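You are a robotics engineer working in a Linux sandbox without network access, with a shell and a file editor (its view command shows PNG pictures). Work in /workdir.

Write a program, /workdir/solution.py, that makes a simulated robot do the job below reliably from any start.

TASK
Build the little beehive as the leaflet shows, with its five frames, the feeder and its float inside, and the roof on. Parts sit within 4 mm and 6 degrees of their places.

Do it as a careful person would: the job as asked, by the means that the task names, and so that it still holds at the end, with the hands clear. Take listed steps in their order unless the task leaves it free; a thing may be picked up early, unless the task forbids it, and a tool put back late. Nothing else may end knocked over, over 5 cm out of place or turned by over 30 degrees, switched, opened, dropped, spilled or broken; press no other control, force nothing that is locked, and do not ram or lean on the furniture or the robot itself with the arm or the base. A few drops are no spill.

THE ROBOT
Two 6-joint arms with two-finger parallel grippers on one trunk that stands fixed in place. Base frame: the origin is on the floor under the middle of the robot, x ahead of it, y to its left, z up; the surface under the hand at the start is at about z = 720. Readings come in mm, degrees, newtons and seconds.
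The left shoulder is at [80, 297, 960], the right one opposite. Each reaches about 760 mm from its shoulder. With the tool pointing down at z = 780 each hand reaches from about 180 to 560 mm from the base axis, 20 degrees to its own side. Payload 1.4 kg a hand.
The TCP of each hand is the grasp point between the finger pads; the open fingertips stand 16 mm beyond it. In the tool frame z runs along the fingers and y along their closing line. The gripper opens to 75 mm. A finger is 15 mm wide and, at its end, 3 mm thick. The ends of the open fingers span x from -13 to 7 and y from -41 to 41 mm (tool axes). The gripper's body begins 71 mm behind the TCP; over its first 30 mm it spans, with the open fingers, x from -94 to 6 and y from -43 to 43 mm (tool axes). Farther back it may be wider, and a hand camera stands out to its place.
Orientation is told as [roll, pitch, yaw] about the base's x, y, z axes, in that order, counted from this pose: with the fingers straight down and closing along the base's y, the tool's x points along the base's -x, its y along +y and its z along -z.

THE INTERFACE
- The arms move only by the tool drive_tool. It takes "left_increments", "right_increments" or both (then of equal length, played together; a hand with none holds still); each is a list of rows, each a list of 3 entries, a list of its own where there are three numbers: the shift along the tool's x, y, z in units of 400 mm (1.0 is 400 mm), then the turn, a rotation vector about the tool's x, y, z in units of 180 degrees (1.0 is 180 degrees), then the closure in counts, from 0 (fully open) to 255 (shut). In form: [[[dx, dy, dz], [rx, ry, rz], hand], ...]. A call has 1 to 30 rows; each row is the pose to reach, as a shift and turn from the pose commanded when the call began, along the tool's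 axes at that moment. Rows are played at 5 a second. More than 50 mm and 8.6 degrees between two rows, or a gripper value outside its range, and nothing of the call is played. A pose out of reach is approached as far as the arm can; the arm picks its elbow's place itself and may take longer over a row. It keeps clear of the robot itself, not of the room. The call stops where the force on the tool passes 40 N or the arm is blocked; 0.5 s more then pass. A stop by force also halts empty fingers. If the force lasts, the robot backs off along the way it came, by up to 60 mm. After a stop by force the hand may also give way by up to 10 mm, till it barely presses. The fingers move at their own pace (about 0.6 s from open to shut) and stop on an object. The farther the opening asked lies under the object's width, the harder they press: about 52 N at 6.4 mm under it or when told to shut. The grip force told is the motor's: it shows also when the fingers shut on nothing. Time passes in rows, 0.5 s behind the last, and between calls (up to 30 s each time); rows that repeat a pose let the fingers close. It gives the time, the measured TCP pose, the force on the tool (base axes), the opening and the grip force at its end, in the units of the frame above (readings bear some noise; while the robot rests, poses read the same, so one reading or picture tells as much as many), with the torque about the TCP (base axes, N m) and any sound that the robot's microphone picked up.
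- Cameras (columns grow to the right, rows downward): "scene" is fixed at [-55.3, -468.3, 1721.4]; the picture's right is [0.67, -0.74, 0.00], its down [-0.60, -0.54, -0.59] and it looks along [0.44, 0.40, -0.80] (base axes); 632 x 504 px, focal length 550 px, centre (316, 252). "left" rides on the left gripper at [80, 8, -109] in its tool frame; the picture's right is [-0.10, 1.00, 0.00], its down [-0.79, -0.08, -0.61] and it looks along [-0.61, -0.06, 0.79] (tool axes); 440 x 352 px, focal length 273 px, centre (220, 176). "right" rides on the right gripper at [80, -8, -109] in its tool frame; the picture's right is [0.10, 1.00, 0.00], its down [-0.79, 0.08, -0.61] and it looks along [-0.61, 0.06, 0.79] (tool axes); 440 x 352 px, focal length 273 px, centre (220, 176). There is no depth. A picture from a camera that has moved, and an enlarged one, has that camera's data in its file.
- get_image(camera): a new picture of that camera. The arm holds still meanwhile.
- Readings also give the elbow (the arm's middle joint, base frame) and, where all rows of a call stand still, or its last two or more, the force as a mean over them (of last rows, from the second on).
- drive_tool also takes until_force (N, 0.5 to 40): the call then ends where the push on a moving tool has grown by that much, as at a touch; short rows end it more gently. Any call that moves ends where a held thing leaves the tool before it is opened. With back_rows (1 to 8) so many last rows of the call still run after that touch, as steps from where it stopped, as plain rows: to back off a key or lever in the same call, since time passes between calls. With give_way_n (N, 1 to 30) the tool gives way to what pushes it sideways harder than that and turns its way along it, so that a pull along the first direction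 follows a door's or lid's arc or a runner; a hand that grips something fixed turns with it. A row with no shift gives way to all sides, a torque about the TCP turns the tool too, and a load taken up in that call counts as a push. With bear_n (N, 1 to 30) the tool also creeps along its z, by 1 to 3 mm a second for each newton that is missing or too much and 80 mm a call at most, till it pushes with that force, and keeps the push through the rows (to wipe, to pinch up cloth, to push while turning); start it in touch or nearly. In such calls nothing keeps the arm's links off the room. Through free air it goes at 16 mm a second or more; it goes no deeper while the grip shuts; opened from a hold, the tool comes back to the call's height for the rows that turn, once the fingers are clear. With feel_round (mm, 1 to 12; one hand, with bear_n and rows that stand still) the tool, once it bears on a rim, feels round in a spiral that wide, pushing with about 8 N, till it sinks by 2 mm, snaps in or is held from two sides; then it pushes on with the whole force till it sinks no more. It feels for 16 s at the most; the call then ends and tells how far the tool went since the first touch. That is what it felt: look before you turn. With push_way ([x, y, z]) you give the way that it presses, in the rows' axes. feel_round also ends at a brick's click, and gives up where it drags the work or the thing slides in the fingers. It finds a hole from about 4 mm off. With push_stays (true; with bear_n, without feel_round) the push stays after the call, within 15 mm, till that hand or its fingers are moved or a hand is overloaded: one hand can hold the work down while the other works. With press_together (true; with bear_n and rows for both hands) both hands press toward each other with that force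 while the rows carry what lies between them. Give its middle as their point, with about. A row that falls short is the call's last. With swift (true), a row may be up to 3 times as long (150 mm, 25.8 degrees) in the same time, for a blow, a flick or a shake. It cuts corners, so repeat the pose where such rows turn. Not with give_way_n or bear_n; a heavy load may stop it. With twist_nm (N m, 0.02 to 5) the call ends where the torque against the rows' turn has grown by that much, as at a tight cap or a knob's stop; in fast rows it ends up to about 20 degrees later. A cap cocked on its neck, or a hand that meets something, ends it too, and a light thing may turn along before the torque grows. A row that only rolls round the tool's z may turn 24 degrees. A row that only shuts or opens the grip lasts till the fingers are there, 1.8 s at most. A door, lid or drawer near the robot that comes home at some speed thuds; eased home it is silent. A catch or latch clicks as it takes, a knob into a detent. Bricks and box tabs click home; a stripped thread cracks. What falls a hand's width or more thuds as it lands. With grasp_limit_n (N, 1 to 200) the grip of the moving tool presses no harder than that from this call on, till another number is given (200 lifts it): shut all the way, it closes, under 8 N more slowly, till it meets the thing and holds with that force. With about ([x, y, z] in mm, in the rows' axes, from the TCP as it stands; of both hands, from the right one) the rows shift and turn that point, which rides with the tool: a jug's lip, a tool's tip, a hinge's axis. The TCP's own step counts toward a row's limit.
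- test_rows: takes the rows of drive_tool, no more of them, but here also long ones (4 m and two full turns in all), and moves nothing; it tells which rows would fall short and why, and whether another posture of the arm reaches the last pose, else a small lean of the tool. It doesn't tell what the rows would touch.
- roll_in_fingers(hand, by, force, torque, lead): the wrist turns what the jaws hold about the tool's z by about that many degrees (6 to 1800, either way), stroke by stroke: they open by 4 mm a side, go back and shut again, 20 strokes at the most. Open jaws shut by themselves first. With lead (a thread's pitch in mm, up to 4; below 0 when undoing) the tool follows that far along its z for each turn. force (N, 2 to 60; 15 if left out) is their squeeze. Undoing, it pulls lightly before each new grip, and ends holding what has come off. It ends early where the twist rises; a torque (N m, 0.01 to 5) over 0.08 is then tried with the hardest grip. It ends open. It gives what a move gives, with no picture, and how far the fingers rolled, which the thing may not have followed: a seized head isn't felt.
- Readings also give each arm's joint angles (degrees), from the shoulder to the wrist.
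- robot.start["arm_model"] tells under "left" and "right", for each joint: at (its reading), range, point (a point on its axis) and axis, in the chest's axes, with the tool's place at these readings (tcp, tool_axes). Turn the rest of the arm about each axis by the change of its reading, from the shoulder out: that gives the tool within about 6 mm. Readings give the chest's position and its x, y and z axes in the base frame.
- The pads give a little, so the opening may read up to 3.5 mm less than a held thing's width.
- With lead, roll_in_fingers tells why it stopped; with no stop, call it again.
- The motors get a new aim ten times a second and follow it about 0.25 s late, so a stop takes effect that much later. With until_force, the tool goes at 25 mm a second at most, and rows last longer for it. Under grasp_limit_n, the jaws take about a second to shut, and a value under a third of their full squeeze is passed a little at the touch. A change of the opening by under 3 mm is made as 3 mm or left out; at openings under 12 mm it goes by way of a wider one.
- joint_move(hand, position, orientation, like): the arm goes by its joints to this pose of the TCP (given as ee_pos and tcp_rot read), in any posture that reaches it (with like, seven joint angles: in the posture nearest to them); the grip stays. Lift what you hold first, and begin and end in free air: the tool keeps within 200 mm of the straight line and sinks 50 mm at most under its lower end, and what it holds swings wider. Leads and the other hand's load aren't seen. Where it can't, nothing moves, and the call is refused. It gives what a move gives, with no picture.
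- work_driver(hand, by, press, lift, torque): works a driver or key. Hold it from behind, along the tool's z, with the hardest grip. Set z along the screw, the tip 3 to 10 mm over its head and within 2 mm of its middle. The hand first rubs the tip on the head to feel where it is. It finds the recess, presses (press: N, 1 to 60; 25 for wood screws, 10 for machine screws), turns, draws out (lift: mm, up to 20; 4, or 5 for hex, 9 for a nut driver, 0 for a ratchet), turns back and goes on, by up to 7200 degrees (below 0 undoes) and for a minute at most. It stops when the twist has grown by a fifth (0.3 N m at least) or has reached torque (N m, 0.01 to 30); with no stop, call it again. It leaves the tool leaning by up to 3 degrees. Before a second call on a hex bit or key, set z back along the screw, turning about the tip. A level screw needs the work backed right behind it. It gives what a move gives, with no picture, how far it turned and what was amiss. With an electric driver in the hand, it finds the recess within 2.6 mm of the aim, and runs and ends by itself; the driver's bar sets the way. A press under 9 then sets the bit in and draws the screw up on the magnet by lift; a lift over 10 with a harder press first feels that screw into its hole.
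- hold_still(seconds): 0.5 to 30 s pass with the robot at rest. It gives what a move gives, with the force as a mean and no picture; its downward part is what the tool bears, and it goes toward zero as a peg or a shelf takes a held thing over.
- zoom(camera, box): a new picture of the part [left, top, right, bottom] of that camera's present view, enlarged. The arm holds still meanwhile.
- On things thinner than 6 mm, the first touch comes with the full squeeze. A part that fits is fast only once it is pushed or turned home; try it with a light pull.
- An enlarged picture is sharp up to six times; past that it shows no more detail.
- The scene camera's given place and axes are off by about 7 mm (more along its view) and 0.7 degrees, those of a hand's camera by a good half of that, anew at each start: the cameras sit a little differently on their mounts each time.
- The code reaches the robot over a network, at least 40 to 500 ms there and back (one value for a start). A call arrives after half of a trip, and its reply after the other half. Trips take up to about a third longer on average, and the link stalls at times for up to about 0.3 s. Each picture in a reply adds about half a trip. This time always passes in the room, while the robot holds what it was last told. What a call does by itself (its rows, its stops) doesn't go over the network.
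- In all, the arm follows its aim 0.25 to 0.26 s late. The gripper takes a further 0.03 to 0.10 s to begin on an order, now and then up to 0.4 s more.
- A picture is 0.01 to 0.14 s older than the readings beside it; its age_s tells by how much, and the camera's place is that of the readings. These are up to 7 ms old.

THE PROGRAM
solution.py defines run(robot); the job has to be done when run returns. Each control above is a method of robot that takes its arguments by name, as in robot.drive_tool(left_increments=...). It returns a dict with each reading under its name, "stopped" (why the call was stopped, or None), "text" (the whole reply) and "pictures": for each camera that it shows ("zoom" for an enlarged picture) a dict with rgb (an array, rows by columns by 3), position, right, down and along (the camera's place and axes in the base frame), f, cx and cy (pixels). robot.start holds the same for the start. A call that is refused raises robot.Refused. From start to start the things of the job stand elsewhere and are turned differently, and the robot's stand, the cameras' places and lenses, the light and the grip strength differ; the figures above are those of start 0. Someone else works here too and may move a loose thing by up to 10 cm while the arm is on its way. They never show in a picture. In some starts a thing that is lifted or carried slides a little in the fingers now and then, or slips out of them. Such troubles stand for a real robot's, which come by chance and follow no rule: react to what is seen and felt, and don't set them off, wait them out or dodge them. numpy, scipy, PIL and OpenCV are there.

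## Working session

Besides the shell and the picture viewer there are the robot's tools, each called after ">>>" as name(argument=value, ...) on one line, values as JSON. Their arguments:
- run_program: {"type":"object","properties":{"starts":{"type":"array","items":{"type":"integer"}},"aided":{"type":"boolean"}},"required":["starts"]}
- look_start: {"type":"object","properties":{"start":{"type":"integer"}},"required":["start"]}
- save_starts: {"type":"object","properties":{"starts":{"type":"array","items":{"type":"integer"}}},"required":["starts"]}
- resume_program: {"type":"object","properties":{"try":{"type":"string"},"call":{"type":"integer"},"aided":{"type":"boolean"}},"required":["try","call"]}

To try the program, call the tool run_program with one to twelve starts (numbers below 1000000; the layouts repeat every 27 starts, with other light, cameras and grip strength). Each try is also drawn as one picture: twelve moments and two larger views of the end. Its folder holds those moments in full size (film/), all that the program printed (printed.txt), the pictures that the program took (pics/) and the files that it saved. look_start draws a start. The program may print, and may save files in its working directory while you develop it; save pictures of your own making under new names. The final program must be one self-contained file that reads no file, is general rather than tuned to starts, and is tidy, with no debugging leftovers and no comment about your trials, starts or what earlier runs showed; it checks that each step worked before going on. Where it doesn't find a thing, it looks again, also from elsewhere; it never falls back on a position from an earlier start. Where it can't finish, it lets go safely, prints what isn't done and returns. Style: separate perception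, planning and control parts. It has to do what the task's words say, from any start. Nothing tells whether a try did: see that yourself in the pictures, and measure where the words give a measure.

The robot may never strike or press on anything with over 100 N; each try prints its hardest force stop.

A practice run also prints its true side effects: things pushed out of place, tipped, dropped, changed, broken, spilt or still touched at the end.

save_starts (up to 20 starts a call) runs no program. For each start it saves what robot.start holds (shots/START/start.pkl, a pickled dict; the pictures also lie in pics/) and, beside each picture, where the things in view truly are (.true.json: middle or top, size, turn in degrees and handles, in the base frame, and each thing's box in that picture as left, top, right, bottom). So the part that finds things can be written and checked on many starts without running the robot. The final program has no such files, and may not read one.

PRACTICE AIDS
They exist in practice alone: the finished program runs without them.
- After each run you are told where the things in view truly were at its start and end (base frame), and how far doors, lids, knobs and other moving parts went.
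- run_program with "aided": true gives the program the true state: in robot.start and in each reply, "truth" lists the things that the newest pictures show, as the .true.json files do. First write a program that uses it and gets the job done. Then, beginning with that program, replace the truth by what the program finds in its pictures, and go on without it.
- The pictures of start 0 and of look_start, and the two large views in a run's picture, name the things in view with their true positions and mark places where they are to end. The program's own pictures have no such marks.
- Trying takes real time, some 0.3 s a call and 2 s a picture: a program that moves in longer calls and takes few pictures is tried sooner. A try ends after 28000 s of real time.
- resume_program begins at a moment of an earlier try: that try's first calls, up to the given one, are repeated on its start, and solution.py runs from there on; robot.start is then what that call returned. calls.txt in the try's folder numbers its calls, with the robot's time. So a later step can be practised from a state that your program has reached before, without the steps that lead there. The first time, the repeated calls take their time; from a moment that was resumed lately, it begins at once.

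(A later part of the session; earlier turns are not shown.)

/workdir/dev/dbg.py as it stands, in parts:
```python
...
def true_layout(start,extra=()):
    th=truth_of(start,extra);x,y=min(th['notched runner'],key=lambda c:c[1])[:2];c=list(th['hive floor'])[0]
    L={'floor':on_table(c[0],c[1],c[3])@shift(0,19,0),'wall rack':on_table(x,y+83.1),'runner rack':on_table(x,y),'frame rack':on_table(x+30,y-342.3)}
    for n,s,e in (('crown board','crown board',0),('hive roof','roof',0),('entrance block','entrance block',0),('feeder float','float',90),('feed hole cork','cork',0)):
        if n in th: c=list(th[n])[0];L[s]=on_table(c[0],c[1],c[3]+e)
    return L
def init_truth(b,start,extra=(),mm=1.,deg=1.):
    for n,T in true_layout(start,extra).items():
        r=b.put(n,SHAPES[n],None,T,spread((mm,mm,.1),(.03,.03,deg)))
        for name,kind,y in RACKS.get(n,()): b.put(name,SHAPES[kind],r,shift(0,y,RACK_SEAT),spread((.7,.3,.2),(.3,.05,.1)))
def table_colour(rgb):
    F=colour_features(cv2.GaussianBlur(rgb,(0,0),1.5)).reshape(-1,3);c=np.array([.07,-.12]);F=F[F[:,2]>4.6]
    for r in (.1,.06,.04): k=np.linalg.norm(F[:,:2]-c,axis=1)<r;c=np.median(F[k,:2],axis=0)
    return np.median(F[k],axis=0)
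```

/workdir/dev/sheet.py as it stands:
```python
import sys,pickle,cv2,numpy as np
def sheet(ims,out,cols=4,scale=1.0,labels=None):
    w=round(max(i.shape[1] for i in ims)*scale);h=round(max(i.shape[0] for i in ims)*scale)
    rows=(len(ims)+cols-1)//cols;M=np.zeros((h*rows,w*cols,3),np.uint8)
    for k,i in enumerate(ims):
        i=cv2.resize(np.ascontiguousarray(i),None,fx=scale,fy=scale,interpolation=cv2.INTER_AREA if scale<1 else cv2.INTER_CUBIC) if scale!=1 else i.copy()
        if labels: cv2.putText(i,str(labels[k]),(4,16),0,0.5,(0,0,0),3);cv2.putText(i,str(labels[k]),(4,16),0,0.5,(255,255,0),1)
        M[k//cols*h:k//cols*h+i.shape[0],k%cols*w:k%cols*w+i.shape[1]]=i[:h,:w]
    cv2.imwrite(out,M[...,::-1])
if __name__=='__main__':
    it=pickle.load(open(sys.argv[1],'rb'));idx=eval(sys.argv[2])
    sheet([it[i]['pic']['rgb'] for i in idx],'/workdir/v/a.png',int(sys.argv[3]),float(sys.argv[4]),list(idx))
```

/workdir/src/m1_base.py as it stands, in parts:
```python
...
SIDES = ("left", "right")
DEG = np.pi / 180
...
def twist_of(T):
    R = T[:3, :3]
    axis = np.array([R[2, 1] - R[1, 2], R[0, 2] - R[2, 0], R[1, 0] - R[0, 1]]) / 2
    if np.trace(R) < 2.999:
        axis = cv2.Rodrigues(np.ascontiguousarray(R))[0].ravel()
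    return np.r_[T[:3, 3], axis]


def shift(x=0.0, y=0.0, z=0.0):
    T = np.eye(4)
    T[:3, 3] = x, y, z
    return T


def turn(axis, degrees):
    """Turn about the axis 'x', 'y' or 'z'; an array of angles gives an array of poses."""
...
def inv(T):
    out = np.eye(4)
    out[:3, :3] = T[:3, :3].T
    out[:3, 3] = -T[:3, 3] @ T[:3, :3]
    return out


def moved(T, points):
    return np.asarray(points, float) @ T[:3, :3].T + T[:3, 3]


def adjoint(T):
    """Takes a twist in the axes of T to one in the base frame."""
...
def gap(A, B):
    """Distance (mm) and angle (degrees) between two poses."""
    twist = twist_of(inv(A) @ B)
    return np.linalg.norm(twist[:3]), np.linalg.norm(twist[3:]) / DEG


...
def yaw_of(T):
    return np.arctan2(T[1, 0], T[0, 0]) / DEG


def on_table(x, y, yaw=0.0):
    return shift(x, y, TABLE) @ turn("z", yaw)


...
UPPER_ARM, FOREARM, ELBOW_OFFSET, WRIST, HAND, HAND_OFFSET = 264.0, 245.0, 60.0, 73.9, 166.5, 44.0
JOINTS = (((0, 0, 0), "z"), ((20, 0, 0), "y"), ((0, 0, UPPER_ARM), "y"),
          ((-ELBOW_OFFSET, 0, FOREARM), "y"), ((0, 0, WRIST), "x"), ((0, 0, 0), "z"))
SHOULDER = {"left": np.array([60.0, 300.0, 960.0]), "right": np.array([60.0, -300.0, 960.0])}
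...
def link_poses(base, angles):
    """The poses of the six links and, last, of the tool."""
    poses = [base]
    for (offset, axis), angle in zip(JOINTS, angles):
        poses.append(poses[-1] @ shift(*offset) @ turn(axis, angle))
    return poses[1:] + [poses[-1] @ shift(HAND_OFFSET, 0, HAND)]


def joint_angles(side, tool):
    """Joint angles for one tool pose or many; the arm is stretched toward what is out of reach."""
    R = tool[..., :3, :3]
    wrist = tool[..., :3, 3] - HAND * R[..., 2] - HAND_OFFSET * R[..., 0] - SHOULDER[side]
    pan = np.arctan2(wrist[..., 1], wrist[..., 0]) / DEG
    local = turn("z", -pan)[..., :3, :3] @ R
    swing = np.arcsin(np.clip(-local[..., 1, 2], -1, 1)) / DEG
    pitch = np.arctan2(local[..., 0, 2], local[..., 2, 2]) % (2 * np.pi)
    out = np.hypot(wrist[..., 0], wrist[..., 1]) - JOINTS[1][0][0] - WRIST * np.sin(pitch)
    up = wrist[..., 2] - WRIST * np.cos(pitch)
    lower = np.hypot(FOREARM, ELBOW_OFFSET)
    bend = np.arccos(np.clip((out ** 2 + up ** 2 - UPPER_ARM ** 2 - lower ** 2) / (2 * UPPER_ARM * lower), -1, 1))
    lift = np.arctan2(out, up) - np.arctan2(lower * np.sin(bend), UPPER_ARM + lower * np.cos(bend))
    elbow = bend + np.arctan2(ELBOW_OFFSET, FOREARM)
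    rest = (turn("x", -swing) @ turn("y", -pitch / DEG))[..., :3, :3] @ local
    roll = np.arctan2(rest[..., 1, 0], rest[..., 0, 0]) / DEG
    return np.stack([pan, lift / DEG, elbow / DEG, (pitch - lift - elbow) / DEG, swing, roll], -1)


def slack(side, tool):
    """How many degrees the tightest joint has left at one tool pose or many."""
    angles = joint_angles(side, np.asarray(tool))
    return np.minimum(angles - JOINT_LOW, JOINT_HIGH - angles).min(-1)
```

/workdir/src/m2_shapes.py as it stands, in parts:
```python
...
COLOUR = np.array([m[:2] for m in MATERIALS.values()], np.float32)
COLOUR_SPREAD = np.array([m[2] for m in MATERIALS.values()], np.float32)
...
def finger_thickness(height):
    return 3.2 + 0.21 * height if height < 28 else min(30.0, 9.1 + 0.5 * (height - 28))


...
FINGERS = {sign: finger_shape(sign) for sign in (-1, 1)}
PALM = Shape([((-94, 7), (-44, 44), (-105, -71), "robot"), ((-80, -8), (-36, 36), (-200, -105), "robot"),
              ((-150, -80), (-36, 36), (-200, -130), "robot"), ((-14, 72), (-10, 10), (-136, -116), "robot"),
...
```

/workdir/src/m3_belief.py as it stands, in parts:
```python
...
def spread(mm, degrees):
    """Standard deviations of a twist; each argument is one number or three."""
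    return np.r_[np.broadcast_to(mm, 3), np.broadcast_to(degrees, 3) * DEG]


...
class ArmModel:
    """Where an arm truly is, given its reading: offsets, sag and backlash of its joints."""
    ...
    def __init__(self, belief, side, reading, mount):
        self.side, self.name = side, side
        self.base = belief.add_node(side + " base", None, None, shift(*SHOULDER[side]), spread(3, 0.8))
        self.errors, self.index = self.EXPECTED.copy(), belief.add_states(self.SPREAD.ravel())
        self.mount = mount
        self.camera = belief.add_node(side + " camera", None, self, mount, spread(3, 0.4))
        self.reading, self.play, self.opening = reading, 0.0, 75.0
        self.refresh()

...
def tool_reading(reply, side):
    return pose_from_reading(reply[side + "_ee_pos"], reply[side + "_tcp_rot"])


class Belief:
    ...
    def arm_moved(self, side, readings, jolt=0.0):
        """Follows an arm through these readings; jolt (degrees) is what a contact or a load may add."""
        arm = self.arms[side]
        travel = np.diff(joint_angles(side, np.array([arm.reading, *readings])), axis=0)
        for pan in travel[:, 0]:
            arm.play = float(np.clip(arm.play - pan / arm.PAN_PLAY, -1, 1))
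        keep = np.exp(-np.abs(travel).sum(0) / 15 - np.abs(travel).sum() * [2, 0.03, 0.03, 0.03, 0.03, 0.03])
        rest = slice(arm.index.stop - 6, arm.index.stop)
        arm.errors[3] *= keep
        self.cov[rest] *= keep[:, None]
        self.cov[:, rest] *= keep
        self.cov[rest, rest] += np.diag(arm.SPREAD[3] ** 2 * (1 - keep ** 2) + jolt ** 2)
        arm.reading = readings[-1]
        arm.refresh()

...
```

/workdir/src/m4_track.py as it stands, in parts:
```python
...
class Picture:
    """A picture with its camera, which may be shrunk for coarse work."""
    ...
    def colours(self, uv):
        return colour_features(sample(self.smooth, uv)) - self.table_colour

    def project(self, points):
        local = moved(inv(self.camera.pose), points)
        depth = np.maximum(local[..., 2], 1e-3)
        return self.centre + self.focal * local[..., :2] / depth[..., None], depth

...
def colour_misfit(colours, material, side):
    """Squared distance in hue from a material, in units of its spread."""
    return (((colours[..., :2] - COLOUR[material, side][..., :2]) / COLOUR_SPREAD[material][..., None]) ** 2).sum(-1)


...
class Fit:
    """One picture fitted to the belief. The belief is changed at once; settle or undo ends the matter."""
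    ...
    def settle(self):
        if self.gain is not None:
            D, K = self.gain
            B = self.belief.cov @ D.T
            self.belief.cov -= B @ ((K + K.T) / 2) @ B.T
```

```bash
cd /workdir/src; sed -i 's/np.abs(travel).sum() \* \[2, 0.03, 0.03, 0.03, 0.03, 0.03\])/(0.5 + np.abs(travel).sum()) * np.r_[0.5, [0.03] * 5])/' m3_belief.py; cd ../dev; python3 t1.py 008_start6 24 "[0,1,10,20]"
```

```text
0 left 273 vag 31.2 [-2.39  6.58 -6.45] [ 2.76 -0.56 -0.13] n 807 sup 0.70 0.12s {}
1 left 273 vag 14.2 [ 2.37 -2.66  0.49] [-0.06 -0.31  0.39] n 743 sup 0.61 0.11s {'front wall': 0.5}
2 left 273 vag 5.2 [ 0.86  2.7  -0.81] [-0.61 -0.35  0.19] n 808 sup 0.74 0.07s {'front wall': 0.4}
3 left 273 vag 5.9 [ 1.34 -1.36 -2.12] [ 0.22  0.09 -0.19] n 447 sup 0.64 0.06s {'runner 1': 0.55}
4 left 273 vag 3.5 [ 0.03 -0.2  -0.4 ] [-0.08  0.04 -0.  ] n 775 sup 0.72 0.06s {}
5 left 273 vag 2.7 [-1.21 -0.43 -0.63] [ 0.01 -0.2   0.03] n 962 sup 0.77 0.07s {}
6 left 273 vag 3.4 [-0.41  0.33 -0.08] [0.07 0.   0.16] n 462 sup 0.73 0.07s {'runner 1': 0.51}
7 left 273 vag 3.0 [-0.07  0.34  0.19] [-0.05 -0.08  0.14] n 933 sup 0.74 0.08s {}
8 left 273 vag 3.7 [-1.    0.4   0.18] [-0.11 -0.11  0.2 ] n 623 sup 0.80 0.06s {}
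9 left 273 vag 3.1 [ 0.39 -0.35 -0.31] [ 0.14 -0.03  0.06] n 936 sup 0.76 0.08s {'front wall': 0.51}
10 left 273 vag 3.4 [-0.69  0.6   0.14] [-0.05 -0.13  0.13] n 451 sup 0.80 0.06s {}
11 left 273 vag 3.0 [-0.29  0.06 -0.22] [ 0.11 -0.04 -0.06] n 485 sup 0.71 0.07s {'frame 1': 0.25}
12 left 273 vag 2.6 [-0.41  0.21  0.17] [-0.05 -0.02  0.13] n 575 sup 0.82 0.06s {}
13 left 273 vag 2.5 [-0.37 -0.49  0.36] [-0.14 -0.07 -0.08] n 570 sup 0.81 0.07s {'feeder': 0.39}
14 left 273 vag 2.5 [-0.08  0.13  0.02] [ 0.   -0.06  0.11] n 1038 sup 0.72 0.08s {}
15 left 273 vag 3.5 [ 0.84  0.08 -0.09] [ 0.03 -0.15  0.11] n 701 sup 0.76 0.07s {}
16 left 273 vag 2.6 [-0.01  0.16 -0.04] [-0.06  0.05  0.01] n 706 sup 0.72 0.07s {'frame 5': 0.42, 'feeder': 0.17}
17 left 273 vag 2.9 [-0.73  0.02 -0.68] [ 0.03  0.08 -0.1 ] n 610 sup 0.71 0.06s {}
18 left 273 vag 2.9 [-0.19 -0.01  0.07] [ 0.12 -0.03  0.03] n 832 sup 0.77 0.08s {}
19 left 273 vag 3.0 [-0.09  0.01 -0.29] [ 0.04 -0.1  -0.07] n 657 sup 0.76 0.08s {}
20 left 273 vag 2.5 [-0.1   0.22 -0.17] [-0.01  0.04 -0.01] n 521 sup 0.79 0.06s {}
21 left 273 vag 3.1 [-0.07 -0.17 -0.15] [ 0.    0.09 -0.  ] n 561 sup 0.79 0.07s {}
22 left 273 vag 2.5 [-0.42  0.61  0.03] [-0.05  0.06 -0.13] n 795 sup 0.72 0.07s {'front wall': 0.39}
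23 left 273 vag 2.9 [-0.46 -0.24 -0.93] [-0.13  0.14  0.05] n 603 sup 0.78 0.07s {'frame 5': 0.46, 'feeder': 0.23}
[[ 0.39  0.56 -0.38  2.25  2.03  1.6 ]
 [ 0.    0.39  0.14  1.26  1.72  0.75]
 [ 0.03  0.   -0.    0.09  0.1   0.03]
 [ 0.14 -0.04  0.03  0.01  0.09  0.05]] [-0.72  1.17 -3.49  0.    0.22  0.31] [ 67.95 302.15 956.96  -0.02  -1.12   0.06]
[[0.   0.   0.   0.   0.   0.  ]
 [0.   0.4  0.   1.5  2.   1.  ]
 [0.16 0.   0.   0.1  0.1  0.1 ]
 [0.   0.   0.   0.   0.   0.  ]] [0. 0. 0. 0. 0. 0.] [  60. -300.  960.    0.    0.    0.]
```

View /workdir/v/a.png

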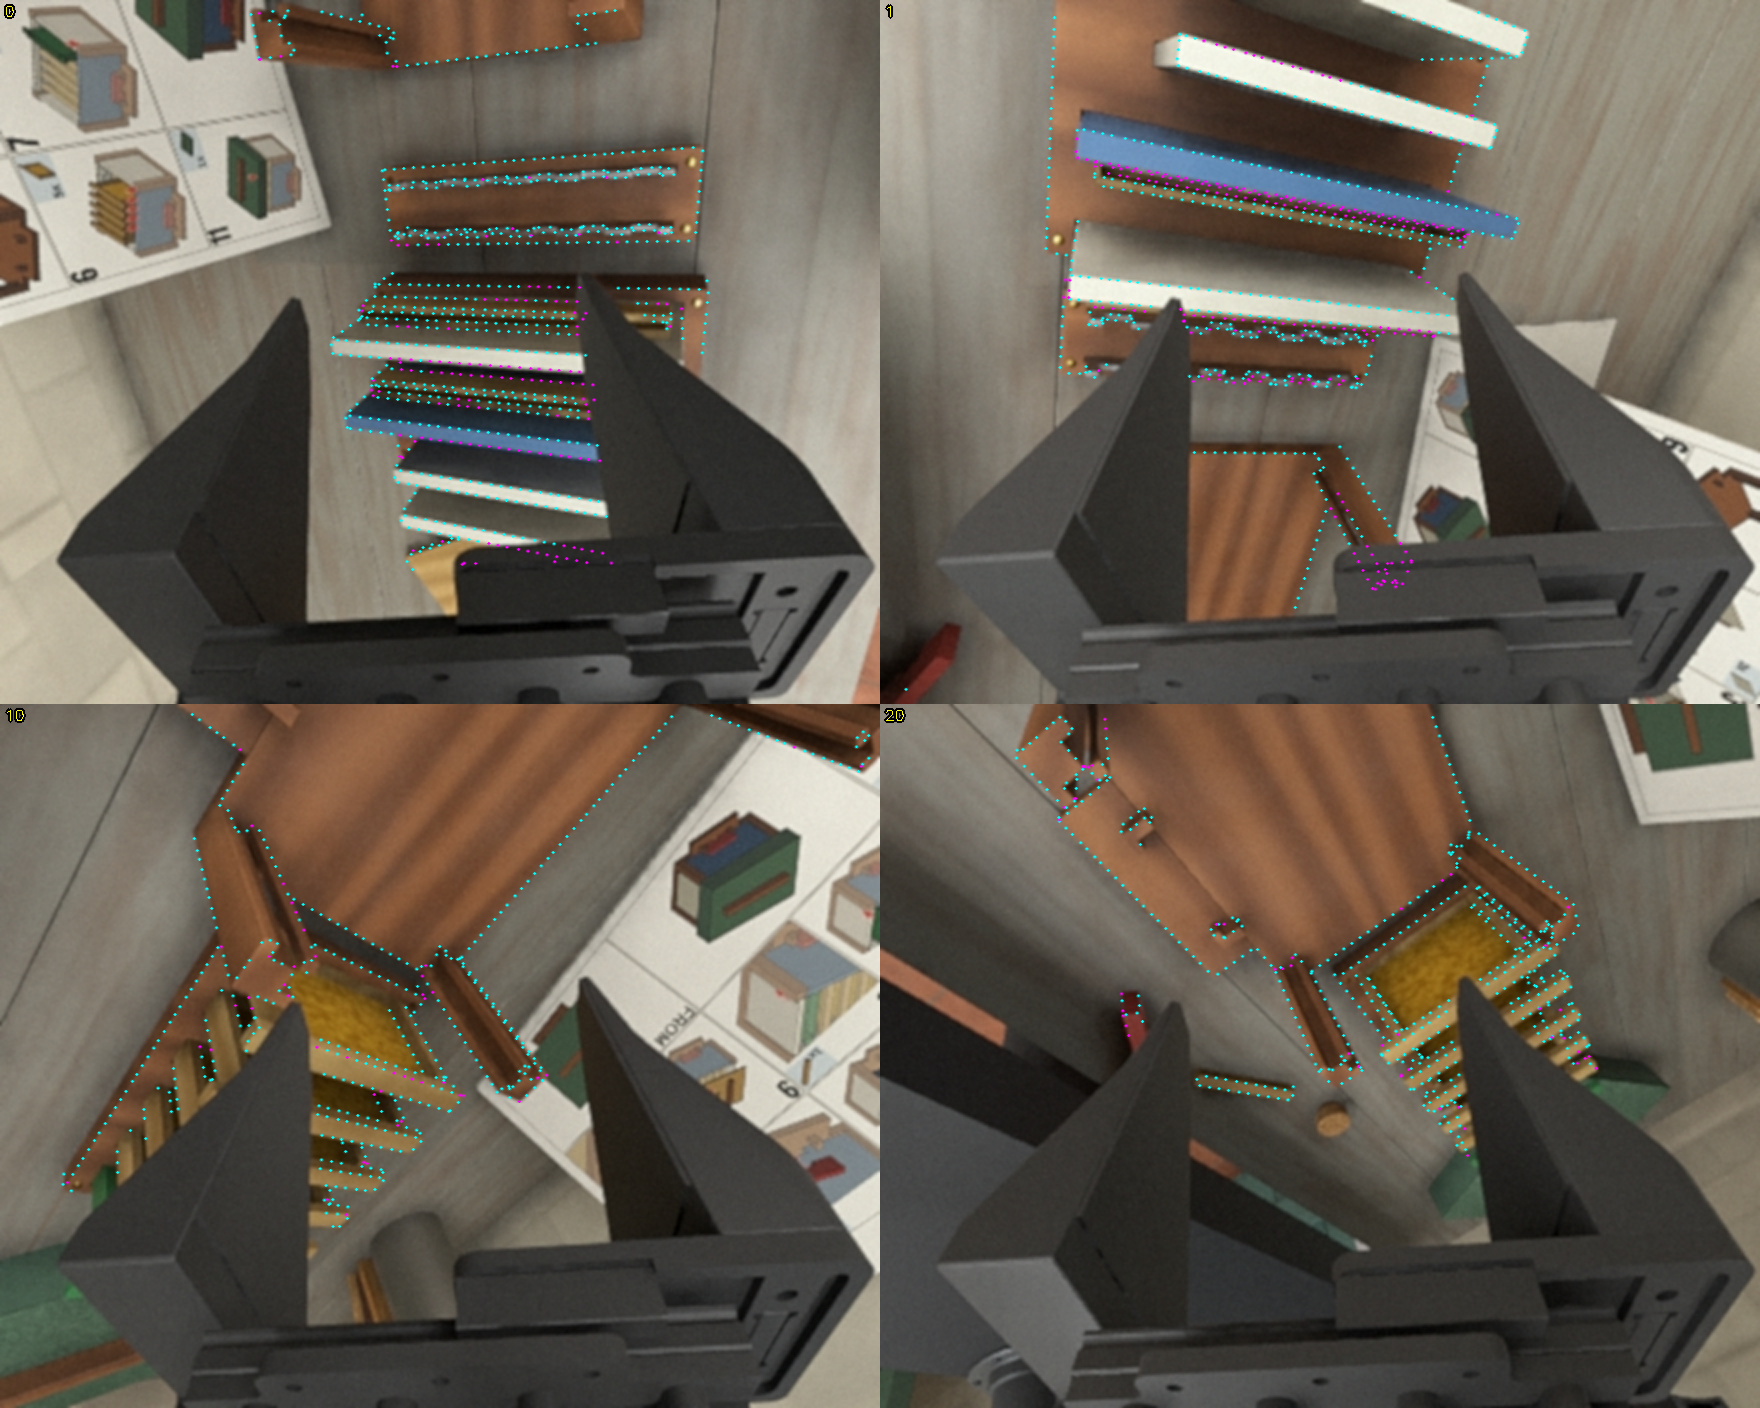

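```bash
cd /workdir/src; python3 - <<'E'
import re
s=open('m4_track.py').read()
s=s.replace('''    return (((colours[..., :2] - COLOUR[material, side][..., :2]) / COLOUR_SPREAD[material][..., None]) ** 2).sum(-1)''','''    expected = COLOUR[material, side]
    shade = 1 + 1.6 * np.maximum(np.minimum(expected[..., 2], -0.5) - 0.15 - colours[..., 2], 0)
    return ((colours[..., :2] - expected[..., :2]) ** 2).sum(-1) / (COLOUR_SPREAD[material] * shade) ** 2''').replace('in units of its spread.','in units of its spread, which is wider in the shade.')
open('m4_track.py','w').write(s)
s=open('m2_shapes.py').read()
s=s.replace('((-94, 7), (-44, 44), (-105, -71), "robot")','((-94, 9), (-44, 44), (-105, -62), "robot")')
open('m2_shapes.py','w').write(s)
s=open('m3_belief.py').read()
s=s.replace('spread(3, 0.8))','spread(5, 0.9))')
open('m3_belief.py','w').write(s)
E
cd ../dev; cat > t2.py <<'E'
from dbg import *
ims=[]
for run,N in (('008_start6',60),('007_start6',99),('005_start0',99),('006_start5',99),('006_start8',99),('006_start1',99)):
    start=int(run.split('start')[1]);it=pickle.load(open(f'/workdir/runs/{run}/rec.pkl','rb'));d=pickle.load(open(f'/workdir/shots/{start}/start.pkl','rb'))
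    b=Belief(d);init_truth(b,start,[t for x in it for t in x['truth'] or []]);tc={k:table_colour(p['rgb']) for k,p in d['pictures'].items()};sup=[];last={};n={}
    for i,x in enumerate(it[:N]):
        s=x['side'];P=x['pic']
        for sd in SIDES:
            R=tool_reading(x['read'],sd)
            if gap(R,b.arms[sd].reading)[0]>.01: b.arms[sd].opening=x['read'][sd+'_grip_width'];b.arm_moved(sd,[R])
        pic=Picture(b.cameras[s],P['rgb'],P['f'],(P['cx'],P['cy']),tc[s])
        f=Fit(b,pic,list(b.things.values())).run();f.settle();sup.append((f.support*f.count).sum()/max(1,f.count.sum()))
        if x['box'] is None: last[s]=pic;n[s]=n.get(s,0)+1
    print(run,n,np.round(sup,1)[:40])
    for s in SIDES:
        if s not in last: continue
        a=b.arms[s];print('  ',s,a.errors[:3].round(1).tolist(),'mount',twist_of(inv(a.mount)@a.camera.local)*[1,1,1,57,57,57],'base',(twist_of(a.base.local)-np.r_[SHOULDER[s],0,0,0])*[1,1,1,57,57,57])
        A=adjoint(a.camera.local);print('     tip sd',np.sqrt(np.diag(A@b.cov[a.camera.index,a.camera.index]@A.T))*[1,1,1,57,57,57])
        P=last[s];sc=5;im=cv2.resize(P.rgb,None,fx=sc,fy=sc,interpolation=cv2.INTER_CUBIC)
        for sg in (-1,1):
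            y=sg*a.opening/2
            for pts in ([(6.5,y+sg*finger_thickness(h),16-h) for h in (40,28,0)]+[(6.5,y,16),(-6.5,y,16),(-6.5-38,y,-24)],[(6.5,y,16),(6.5,y,-24)]):
                cv2.polylines(im,[np.int32((P.project(moved(a.pose,pts))[0]*sc-.5)*16)],False,(0,255,255),1,cv2.LINE_AA,4)
        ims.append(np.hstack([im[125*sc:190*sc,u*sc:(u+40)*sc] for u in ((125,282) if s=='left' else (118,275))]))
sheet(ims,'/workdir/v/a.png',4,.8)
E
python3 t2.py
```

```text
008_start6 {'left': 60} [0.8 0.6 0.8 0.7 0.7 0.8 0.8 0.8 0.8 0.8 0.8 0.8 0.8 0.8 0.7 0.8 0.8 0.7 0.8 0.8 0.8 0.8 0.8 0.8 0.8 0.8 0.9 0.8 0.8 0.8 0.8 0.7 0.8 0.8 0.7 0.8 0.7 0.7 0.7 0.8]
   left [[0.4, 0.5, -0.3, 2.3, 2.1, 1.7], [0.0, 0.4, 0.0, 1.2, 1.7, 0.7], [0.0, 0.0, -0.0, 0.1, 0.1, 0.0]] mount [-0.67  1.1  -3.43 -0.02  0.22  0.28] base [ 8.05  2.02 -3.13  0.03 -1.08  0.08]
     tip sd [0.07 0.3  0.19 0.01 0.01 0.37]
007_start6 {'left': 18, 'right': 6} [0.7 0.8 0.7 0.8 0.8 0.7 0.8 0.9 0.9 0.8 0.7 0.8 0.8 0.8 0.8 0.8 0.7 0.8 0.7 0.8 0.8 0.7 0.8 0.8 0.8 0.8 0.8 0.7 0.7 0.7 0.8 0.7 0.8 0.8 0.8 0.8 0.9 0.8 0.7 0.7]
   left [[0.5, 0.6, -0.3, 2.1, 2.0, 2.5], [0.0, 0.3, 0.3, 1.5, 2.1, 0.9], [0.0, 0.0, -0.0, 0.1, 0.1, 0.1]] mount [-2.69  1.28 -3.34 -0.    0.73 -0.36] base [ 7.91  1.62 -2.53 -0.01 -1.1   0.11]
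     tip sd [0.11 0.29 0.21 0.02 0.02 0.36]
   right [[-0.2, 0.7, 1.4, -1.6, -1.1, 0.4], [0.0, -0.1, -0.4, 1.8, 3.1, 0.9], [0.0, 0.0, 0.0, 0.1, 0.1, 0.1]] mount [ 0.09 -0.67  5.28 -0.4  -0.07 -0.2 ] base [-0.47 -1.67  3.9  -0.03 -0.85 -0.05]
     tip sd [0.34 0.43 0.94 0.06 0.06 0.35]
005_start0 {'left': 8, 'right': 3} [0.8 0.8 0.8 0.8 0.8 0.8 0.8 0.9 0.8 0.8 0.8 0.8 0.8 0.8 0.9 0.8 0.7 0.7 0.7 0.8 0.8 0.8]
   left [[0.1, 0.8, -0.4, 0.9, 0.3, 2.6], [0.0, 0.1, 0.0, 1.6, 2.1, 1.0], [0.1, 0.0, -0.0, 0.1, 0.1, 0.1]] mount [-2.49 -1.52 -5.49 -0.37 -0.15  0.08] base [ 2.11 -1.63 -1.15 -0.03 -0.96  0.02]
     tip sd [0.48 0.49 1.01 0.08 0.09 0.37]
   right [[-0.4, -0.5, 0.7, -0.2, -2.0, 2.0], [0.0, 0.2, -0.1, 1.2, 2.0, 1.0], [0.1, -0.0, 0.0, 0.1, 0.1, 0.1]] mount [-0.81  1.7  -2.61  0.02 -0.09  0.07] base [ 1.28 -3.42  0.17 -0.34 -0.5  -0.08]
     tip sd [1.22 1.52 1.54 0.14 0.27 0.38]
006_start5 {'scene': 1} [0.8 0.8 0.9 0.9 0.8 0.8 0.8 0.9 0.9]
006_start8 {'scene': 1} [0.8 0.8 0.8 0.8 0.8 0.8 0.8]
006_start1 {'scene': 1} [0.7 0.9 0.8 0.9 0.8 0.7 0.8 0.9]
```

View /workdir/v/a.png

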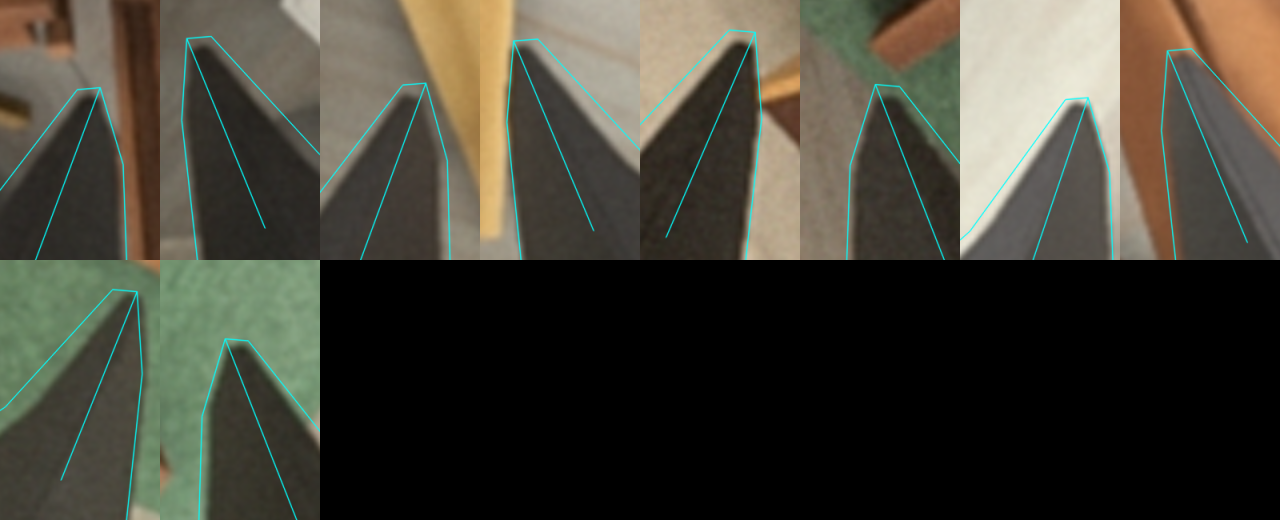

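```bash
cd /workdir
cd dev; cat > t3.py <<'E'
from dbg import *
def grasps(lines,offsets,leans=range(-30,45,5),yaws=(0,180)):
    G=[];C=[]
    for (x,y,z,a),o,f,l in itertools.product(lines,offsets,yaws,leans):
        G.append(shift(x,y,z)@turn('z',a)@shift(o,0,0)@turn('z',f)@turn('y',-l)@DOWN@shift(0,0,-16));C.append((o,f,l))
    return np.array(G),np.array(C)
GR={'end wall':grasps([(0,0,95,0)],(0,-20,20,-40,40)),'back wall':grasps([(0,0,95,0)],(0,-25,25,-50,50)),'runner':grasps([(0,0,23,0)],(0,-30,30)),'frame':grasps([(0,0,82,0)],(0,-15,15,-30,30)),
 'entrance block':grasps([(0,0,18,0)],(0,),range(-40,45,5)),'float':grasps([(0,0,5,0)],(0,-25,25)),'crown board':grasps([(50,0,15,90),(-50,0,15,90)],(0,-20,20,-40,40)),'cork':grasps([(0,0,14,0)],(0,),range(-30,35,10),range(0,360,30)),'roof':grasps([(0,0,54,0)],(0,))}
GR['front wall']=GR['back wall'];GR['feeder']=GR['frame']
Z=lambda a:turn('z',a)
both=lambda T:[T,T@Z(180)]
ST=[('end wall 1','end wall',both(shift(106.3,0,14.7)@Z(90)),125),('end wall 2','end wall',both(shift(-106.3,0,14.7)@Z(90)),125),('back wall','back wall',[shift(0,76.3,14.7)],125),('front wall','front wall',[shift(0,-76.3,14.7)@Z(180)],125),
('entrance block','entrance block',both(shift(0,-89,20)@turn('x',25)),60),('runner 1','runner',both(shift(0,64,92)),50),('runner 2','runner',both(shift(0,-64,92)),50),
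('frame 1','frame',both(shift(-75,0,27)@Z(90)),112),('frame 5','frame',both(shift(45,0,27)@Z(90)),112),('feeder','feeder',both(shift(75,0,27)@Z(90)),112),('float','float',both(shift(75,0,112)@Z(90)),30),
('crown board','crown board',both(shift(0,0,124)),20),('cork','cork',[shift(0,0,124)@Z(a) for a in range(0,360,30)],40),('roof','roof',both(shift(0,0,108)),55)]
def sl(side,T,G,h): return np.minimum(slack(side,T@G),slack(side,shift(0,0,h)@T@G))
for st in range(14):
    L=true_layout(st);X,Y=L['runner rack'][:2,3]
    for r in RACKS:
        for n,k,y in RACKS[r]: L[n]=L[r]@shift(0,y,8)
    picks={n:{s:sl(s,L[n],GR[k][0],125 if 'wall' in n else 100 if k in('frame','feeder') else 40) for s in SIDES} for n,k,_,_ in ST if n in L}
    res=[]
    for x,y,a in itertools.product(range(280,461,30),Y+np.array([-200,-167,-134]),range(0,360,15)):
        H=on_table(x,y,a);sc={}
        for n,k,V,h in ST:
            if n in picks and max(p.max() for p in picks[n].values())>3:
                sc[n]=max(np.minimum(picks[n][s],sl(s,H@v,GR[k][0],h)).max() for s in SIDES if picks[n][s].max()>3 for v in V)
                if sc[n]<0: break
        res.append((round(min(sc.values())),x,int(y-Y),a,min(sc,key=sc.get)))
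    res.sort(reverse=True)
    print(st,(X,Y),'floor',L['floor'][:2,3].round(),round(yaw_of(L['floor'])),'pick',{n:round(max(p.max() for p in picks[n].values())) for n in picks if max(p.max() for p in picks[n].values())<12},'\n    ',res[:3],'n>5:',sum(r[0]>5 for r in res),sorted({r[3] for r in res if r[0]>5}),sorted({r[1] for r in res if r[0]>5}))
E
time python3 t3.py
```

```text
0 (np.float64(475.0), np.float64(370.0)) floor [484. 187.] 179 pick {} 
     [(10, 280, -167, 225, 'back wall'), (10, 280, -200, 225, 'back wall'), (9, 310, -200, 225, 'back wall')] n>5: 10 [210, 225, 255, 270] [280, 310, 340, 370, 400, 430]
1 (np.float64(525.0), np.float64(220.0)) floor [494.  46.] -81 pick {} 
     [(6, 280, -134, 210, 'back wall'), (6, 280, -200, 225, 'frame 1'), (5, 280, -134, 30, 'entrance block')] n>5: 2 [210, 225] [280]
2 (np.float64(475.0), np.float64(370.0)) floor [422. 183.] 97 pick {} 
     [(10, 280, -167, 225, 'back wall'), (10, 280, -200, 225, 'back wall'), (9, 310, -200, 225, 'back wall')] n>5: 10 [210, 225, 255, 270] [280, 310, 340, 370, 400, 430]
3 (np.float64(425.0), np.float64(320.0)) floor [406. 142.] 170 pick {'crown board': -12} 
     [(12, 340, -167, 255, 'frame 5'), (12, 280, -134, 225, 'back wall'), (12, 280, -167, 225, 'back wall')] n>5: 40 [15, 30, 195, 210, 225, 240, 255, 270] [280, 310, 340, 370, 400, 430]
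4 (np.float64(425.0), np.float64(320.0)) floor [439. 144.] -95 pick {} 
     [(12, 340, -167, 255, 'frame 5'), (12, 280, -134, 225, 'back wall'), (12, 280, -167, 225, 'back wall')] n>5: 40 [15, 30, 195, 210, 225, 240, 255, 270] [280, 310, 340, 370, 400, 430]
5 (np.float64(375.0), np.float64(170.0)) floor [312.  15.] -86 pick {} 
     [(12, 310, -200, 240, 'front wall'), (9, 280, -134, 195, 'back wall'), (9, 280, -134, 15, 'entrance block')] n>5: 21 [0, 15, 75, 180, 195, 210, 225, 240, 255] [280, 310, 340, 370]
6 (np.float64(375.0), np.float64(370.0)) floor [392. 181.] -91 pick {} 
     [(13, 400, -167, 270, 'front wall'), (13, 340, -200, 255, 'front wall'), (13, 280, -167, 225, 'back wall')] n>5: 43 [15, 195, 210, 225, 240, 255, 270, 285] [280, 310, 340, 370, 400, 430]
7 (np.float64(475.0), np.float64(170.0)) floor [464. -29.] 178 pick {} 
     [(7, 310, -200, 240, 'front wall'), (6, 280, -167, 225, 'back wall'), (5, 280, -134, 195, 'back wall')] n>5: 2 [225, 240] [280, 310]
8 (np.float64(375.0), np.float64(220.0)) floor [419.  46.] -100 pick {} 
     [(14, 310, -167, 240, 'front wall'), (13, 370, -134, 255, 'front wall'), (13, 340, -134, 255, 'front wall')] n>5: 61 [0, 15, 30, 45, 75, 180, 195, 210, 225, 240, 255, 270] [280, 310, 340, 370, 400, 430]
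9 (np.float64(475.0), np.float64(320.0)) floor [496. 157.] 105 pick {} 
     [(11, 280, -134, 225, 'back wall'), (11, 280, -167, 225, 'back wall'), (11, 280, -200, 225, 'back wall')] n>5: 24 [30, 195, 210, 225, 240, 255, 270] [280, 310, 340, 370, 400]
10 (np.float64(525.0), np.float64(220.0)) floor [539.  45.] -83 pick {} 
     [(6, 280, -134, 210, 'back wall'), (6, 280, -200, 225, 'frame 1'), (5, 280, -134, 30, 'entrance block')] n>5: 2 [210, 225] [280]
11 (np.float64(475.0), np.float64(270.0)) floor [470.  98.] -95 pick {} 
     [(12, 370, -134, 255, 'front wall'), (12, 310, -200, 240, 'frame 5'), (11, 340, -134, 255, 'front wall')] n>5: 33 [15, 30, 195, 210, 225, 240, 255] [280, 310, 340, 370, 400]
12 (np.float64(425.0), np.float64(320.0)) floor [377. 170.] -18 pick {} 
     [(12, 340, -167, 255, 'frame 5'), (12, 280, -134, 225, 'back wall'), (12, 280, -167, 225, 'back wall')] n>5: 40 [15, 30, 195, 210, 225, 240, 255, 270] [280, 310, 340, 370, 400, 430]
13 (np.float64(375.0), np.float64(320.0)) floor [372. 140.] -88 pick {} 
     [(14, 280, -134, 225, 'back wall'), (13, 400, -134, 270, 'front wall'), (13, 370, -200, 255, 'front wall')] n>5: 52 [15, 30, 195, 210, 225, 240, 255, 270] [280, 310, 340, 370, 400, 430]
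real	0m15.970s
user	0m16.006s
sys	0m0.032s
```

```bash
cd /workdir/src; python3 - <<'E'
s=open('m1_base.py').read()
a=s.index('    R = tool[..., :3, :3]\n');b=s.index('def slack')
s=s[:a]+'''    across, fingers, position = (np.moveaxis(tool[..., :3, k], -1, 0) for k in (0, 2, 3))
    x, y, z = (position[k] - HAND * fingers[k] - HAND_OFFSET * across[k] - SHOULDER[side][k] for k in range(3))
    pan = np.arctan2(y, x)
    cos, sin = np.cos(pan), np.sin(pan)
    swing = np.arcsin(np.clip(sin * fingers[0] - cos * fingers[1], -1, 1))
    pitch = np.arctan2(cos * fingers[0] + sin * fingers[1], fingers[2]) % (2 * np.pi)
    out = np.hypot(x, y) - JOINTS[1][0][0] - WRIST * np.sin(pitch)
    up = z - WRIST * np.cos(pitch)
    lower = np.hypot(FOREARM, ELBOW_OFFSET)
    bend = np.arccos(np.clip((out ** 2 + up ** 2 - UPPER_ARM ** 2 - lower ** 2) / (2 * UPPER_ARM * lower), -1, 1))
    lift = np.arctan2(out, up) - np.arctan2(lower * np.sin(bend), UPPER_ARM + lower * np.cos(bend))
    elbow = bend + np.arctan2(ELBOW_OFFSET, FOREARM)
    radial, sideways = cos * across[0] + sin * across[1], cos * across[1] - sin * across[0]
    roll = np.arctan2(np.cos(swing) * sideways + np.sin(swing) * (np.sin(pitch) * radial + np.cos(pitch) * across[2]),
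                      np.cos(pitch) * radial - np.sin(pitch) * across[2])
    return np.stack([pan, lift, elbow, pitch - lift - elbow, swing, roll], -1) / DEG


'''+s[b:]
open('m1_base.py','w').write(s)
E
cd ../dev; cat > t4.py <<'E'
from dbg import *
q=np.array([20,30,80,60,-25,70.]);print(joint_angles('left',link_poses(shift(*SHOULDER['left']),q)[-1]))
run='008_start6';start=6;it=pickle.load(open(f'/workdir/runs/{run}/rec.pkl','rb'));d=pickle.load(open(f'/workdir/shots/{start}/start.pkl','rb'))
ArmModel.EXPECTED[2,0]=0;ArmModel.SPREAD[2,0]=0;ArmModel.SPREAD[3,0]=.2
b=Belief(d);init_truth(b,start);tc={k:table_colour(p['rgb']) for k,p in d['pictures'].items()};q0=0;out=[]
for i,x in enumerate(it[:113]):
    s=x['side'];P=x['pic'];R=tool_reading(x['read'],'left');b.arm_moved('left',[R]);q=joint_angles('left',R)
    Fit(b,Picture(b.cameras[s],P['rgb'],P['f'],(P['cx'],P['cy']),tc[s]),list(b.things.values())).run().settle()
    if i>25: out.append('%d:%+.2f/%+.2f'%(i,q[0]-q0,b.arms['left'].errors[3,0]))
    q0=q[0]
print(' '.join(out));print(b.arms['left'].errors)
E
python3 t4.py
```

```text
[ 20.  30.  80.  60. -25.  70.]
26:+83.30/+0.00 27:-29.33/-0.06 28:-27.25/+0.03 29:+28.33/+0.05 30:-42.31/-0.03 31:+37.08/+0.17 32:-46.35/-0.06 33:+32.68/+0.08 34:-12.25/+0.11 35:-22.24/-0.10 36:+47.04/+0.12 37:+21.74/-0.15 38:-10.97/+0.13 39:-58.02/+0.01 40:+13.14/+0.06 41:-22.42/-0.06 42:+68.09/+0.07 43:-26.40/-0.11 44:-30.16/-0.07 45:-23.46/-0.14 46:+67.39/+0.05 47:-63.73/-0.07 48:+5.97/-0.11 49:+13.23/-0.00 50:+48.60/+0.08 51:-48.08/-0.04 52:-4.56/-0.09 53:+54.75/+0.11 54:+0.52/-0.06 55:-39.40/-0.04 56:+14.76/-0.11 57:-15.05/+0.01 58:+20.85/-0.16 59:+12.06/-0.07 60:-13.59/-0.13 61:+0.12/+0.11 62:+0.13/+0.16 63:-0.06/+0.00 64:-0.26/+0.16 65:-0.08/+0.21 66:+0.16/-0.02 67:+0.03/+0.10 68:+0.09/-0.08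 69:+0.05/+0.15 70:+0.00/+0.18 71:-0.17/-0.15 72:+0.00/-0.11 73:+0.12/-0.15 74:+0.00/-0.13 75:+0.21/-0.16 76:+0.22/-0.11 77:+0.24/-0.14 78:+0.09/-0.13 79:-0.29/+0.12 80:-0.06/+0.16 81:-0.24/+0.15 82:-0.22/+0.13 83:+0.06/+0.08 84:-0.15/+0.16 85:-0.02/+0.18 86:-0.02/+0.18 87:-0.00/+0.18 88:+0.02/+0.16 89:+0.06/+0.08 90:-0.05/+0.10 91:+0.00/+0.09 92:+0.02/+0.12 93:+0.11/+0.02 94:+0.00/+0.01 95:-0.07/+0.05 96:-0.04/+0.07 97:-0.07/+0.14 98:-0.02/+0.15 99:+0.07/+0.08 100:-0.01/+0.07 101:-0.01/+0.10 102:+0.05/+0.06 103:+0.04/-0.00 104:-0.04/+0.06 105:+0.00/+0.05 106:+0.15/-0.11 107:+0.08/-0.07 108:-0.09/-0.03 109:+0.00/-0.01 110:+0.06/+0.02 111:-0.02/+0.06 112:-0.06/+0.10
[[ 0.4   0.41 -0.15  2.32  2.06  1.66]
 [ 0.    0.46 -0.17  1.36  1.84  0.72]
 [ 0.    0.   -0.    0.11  0.08  0.02]
 [ 0.1   0.04 -0.03  0.   -0.06  0.04]]
```

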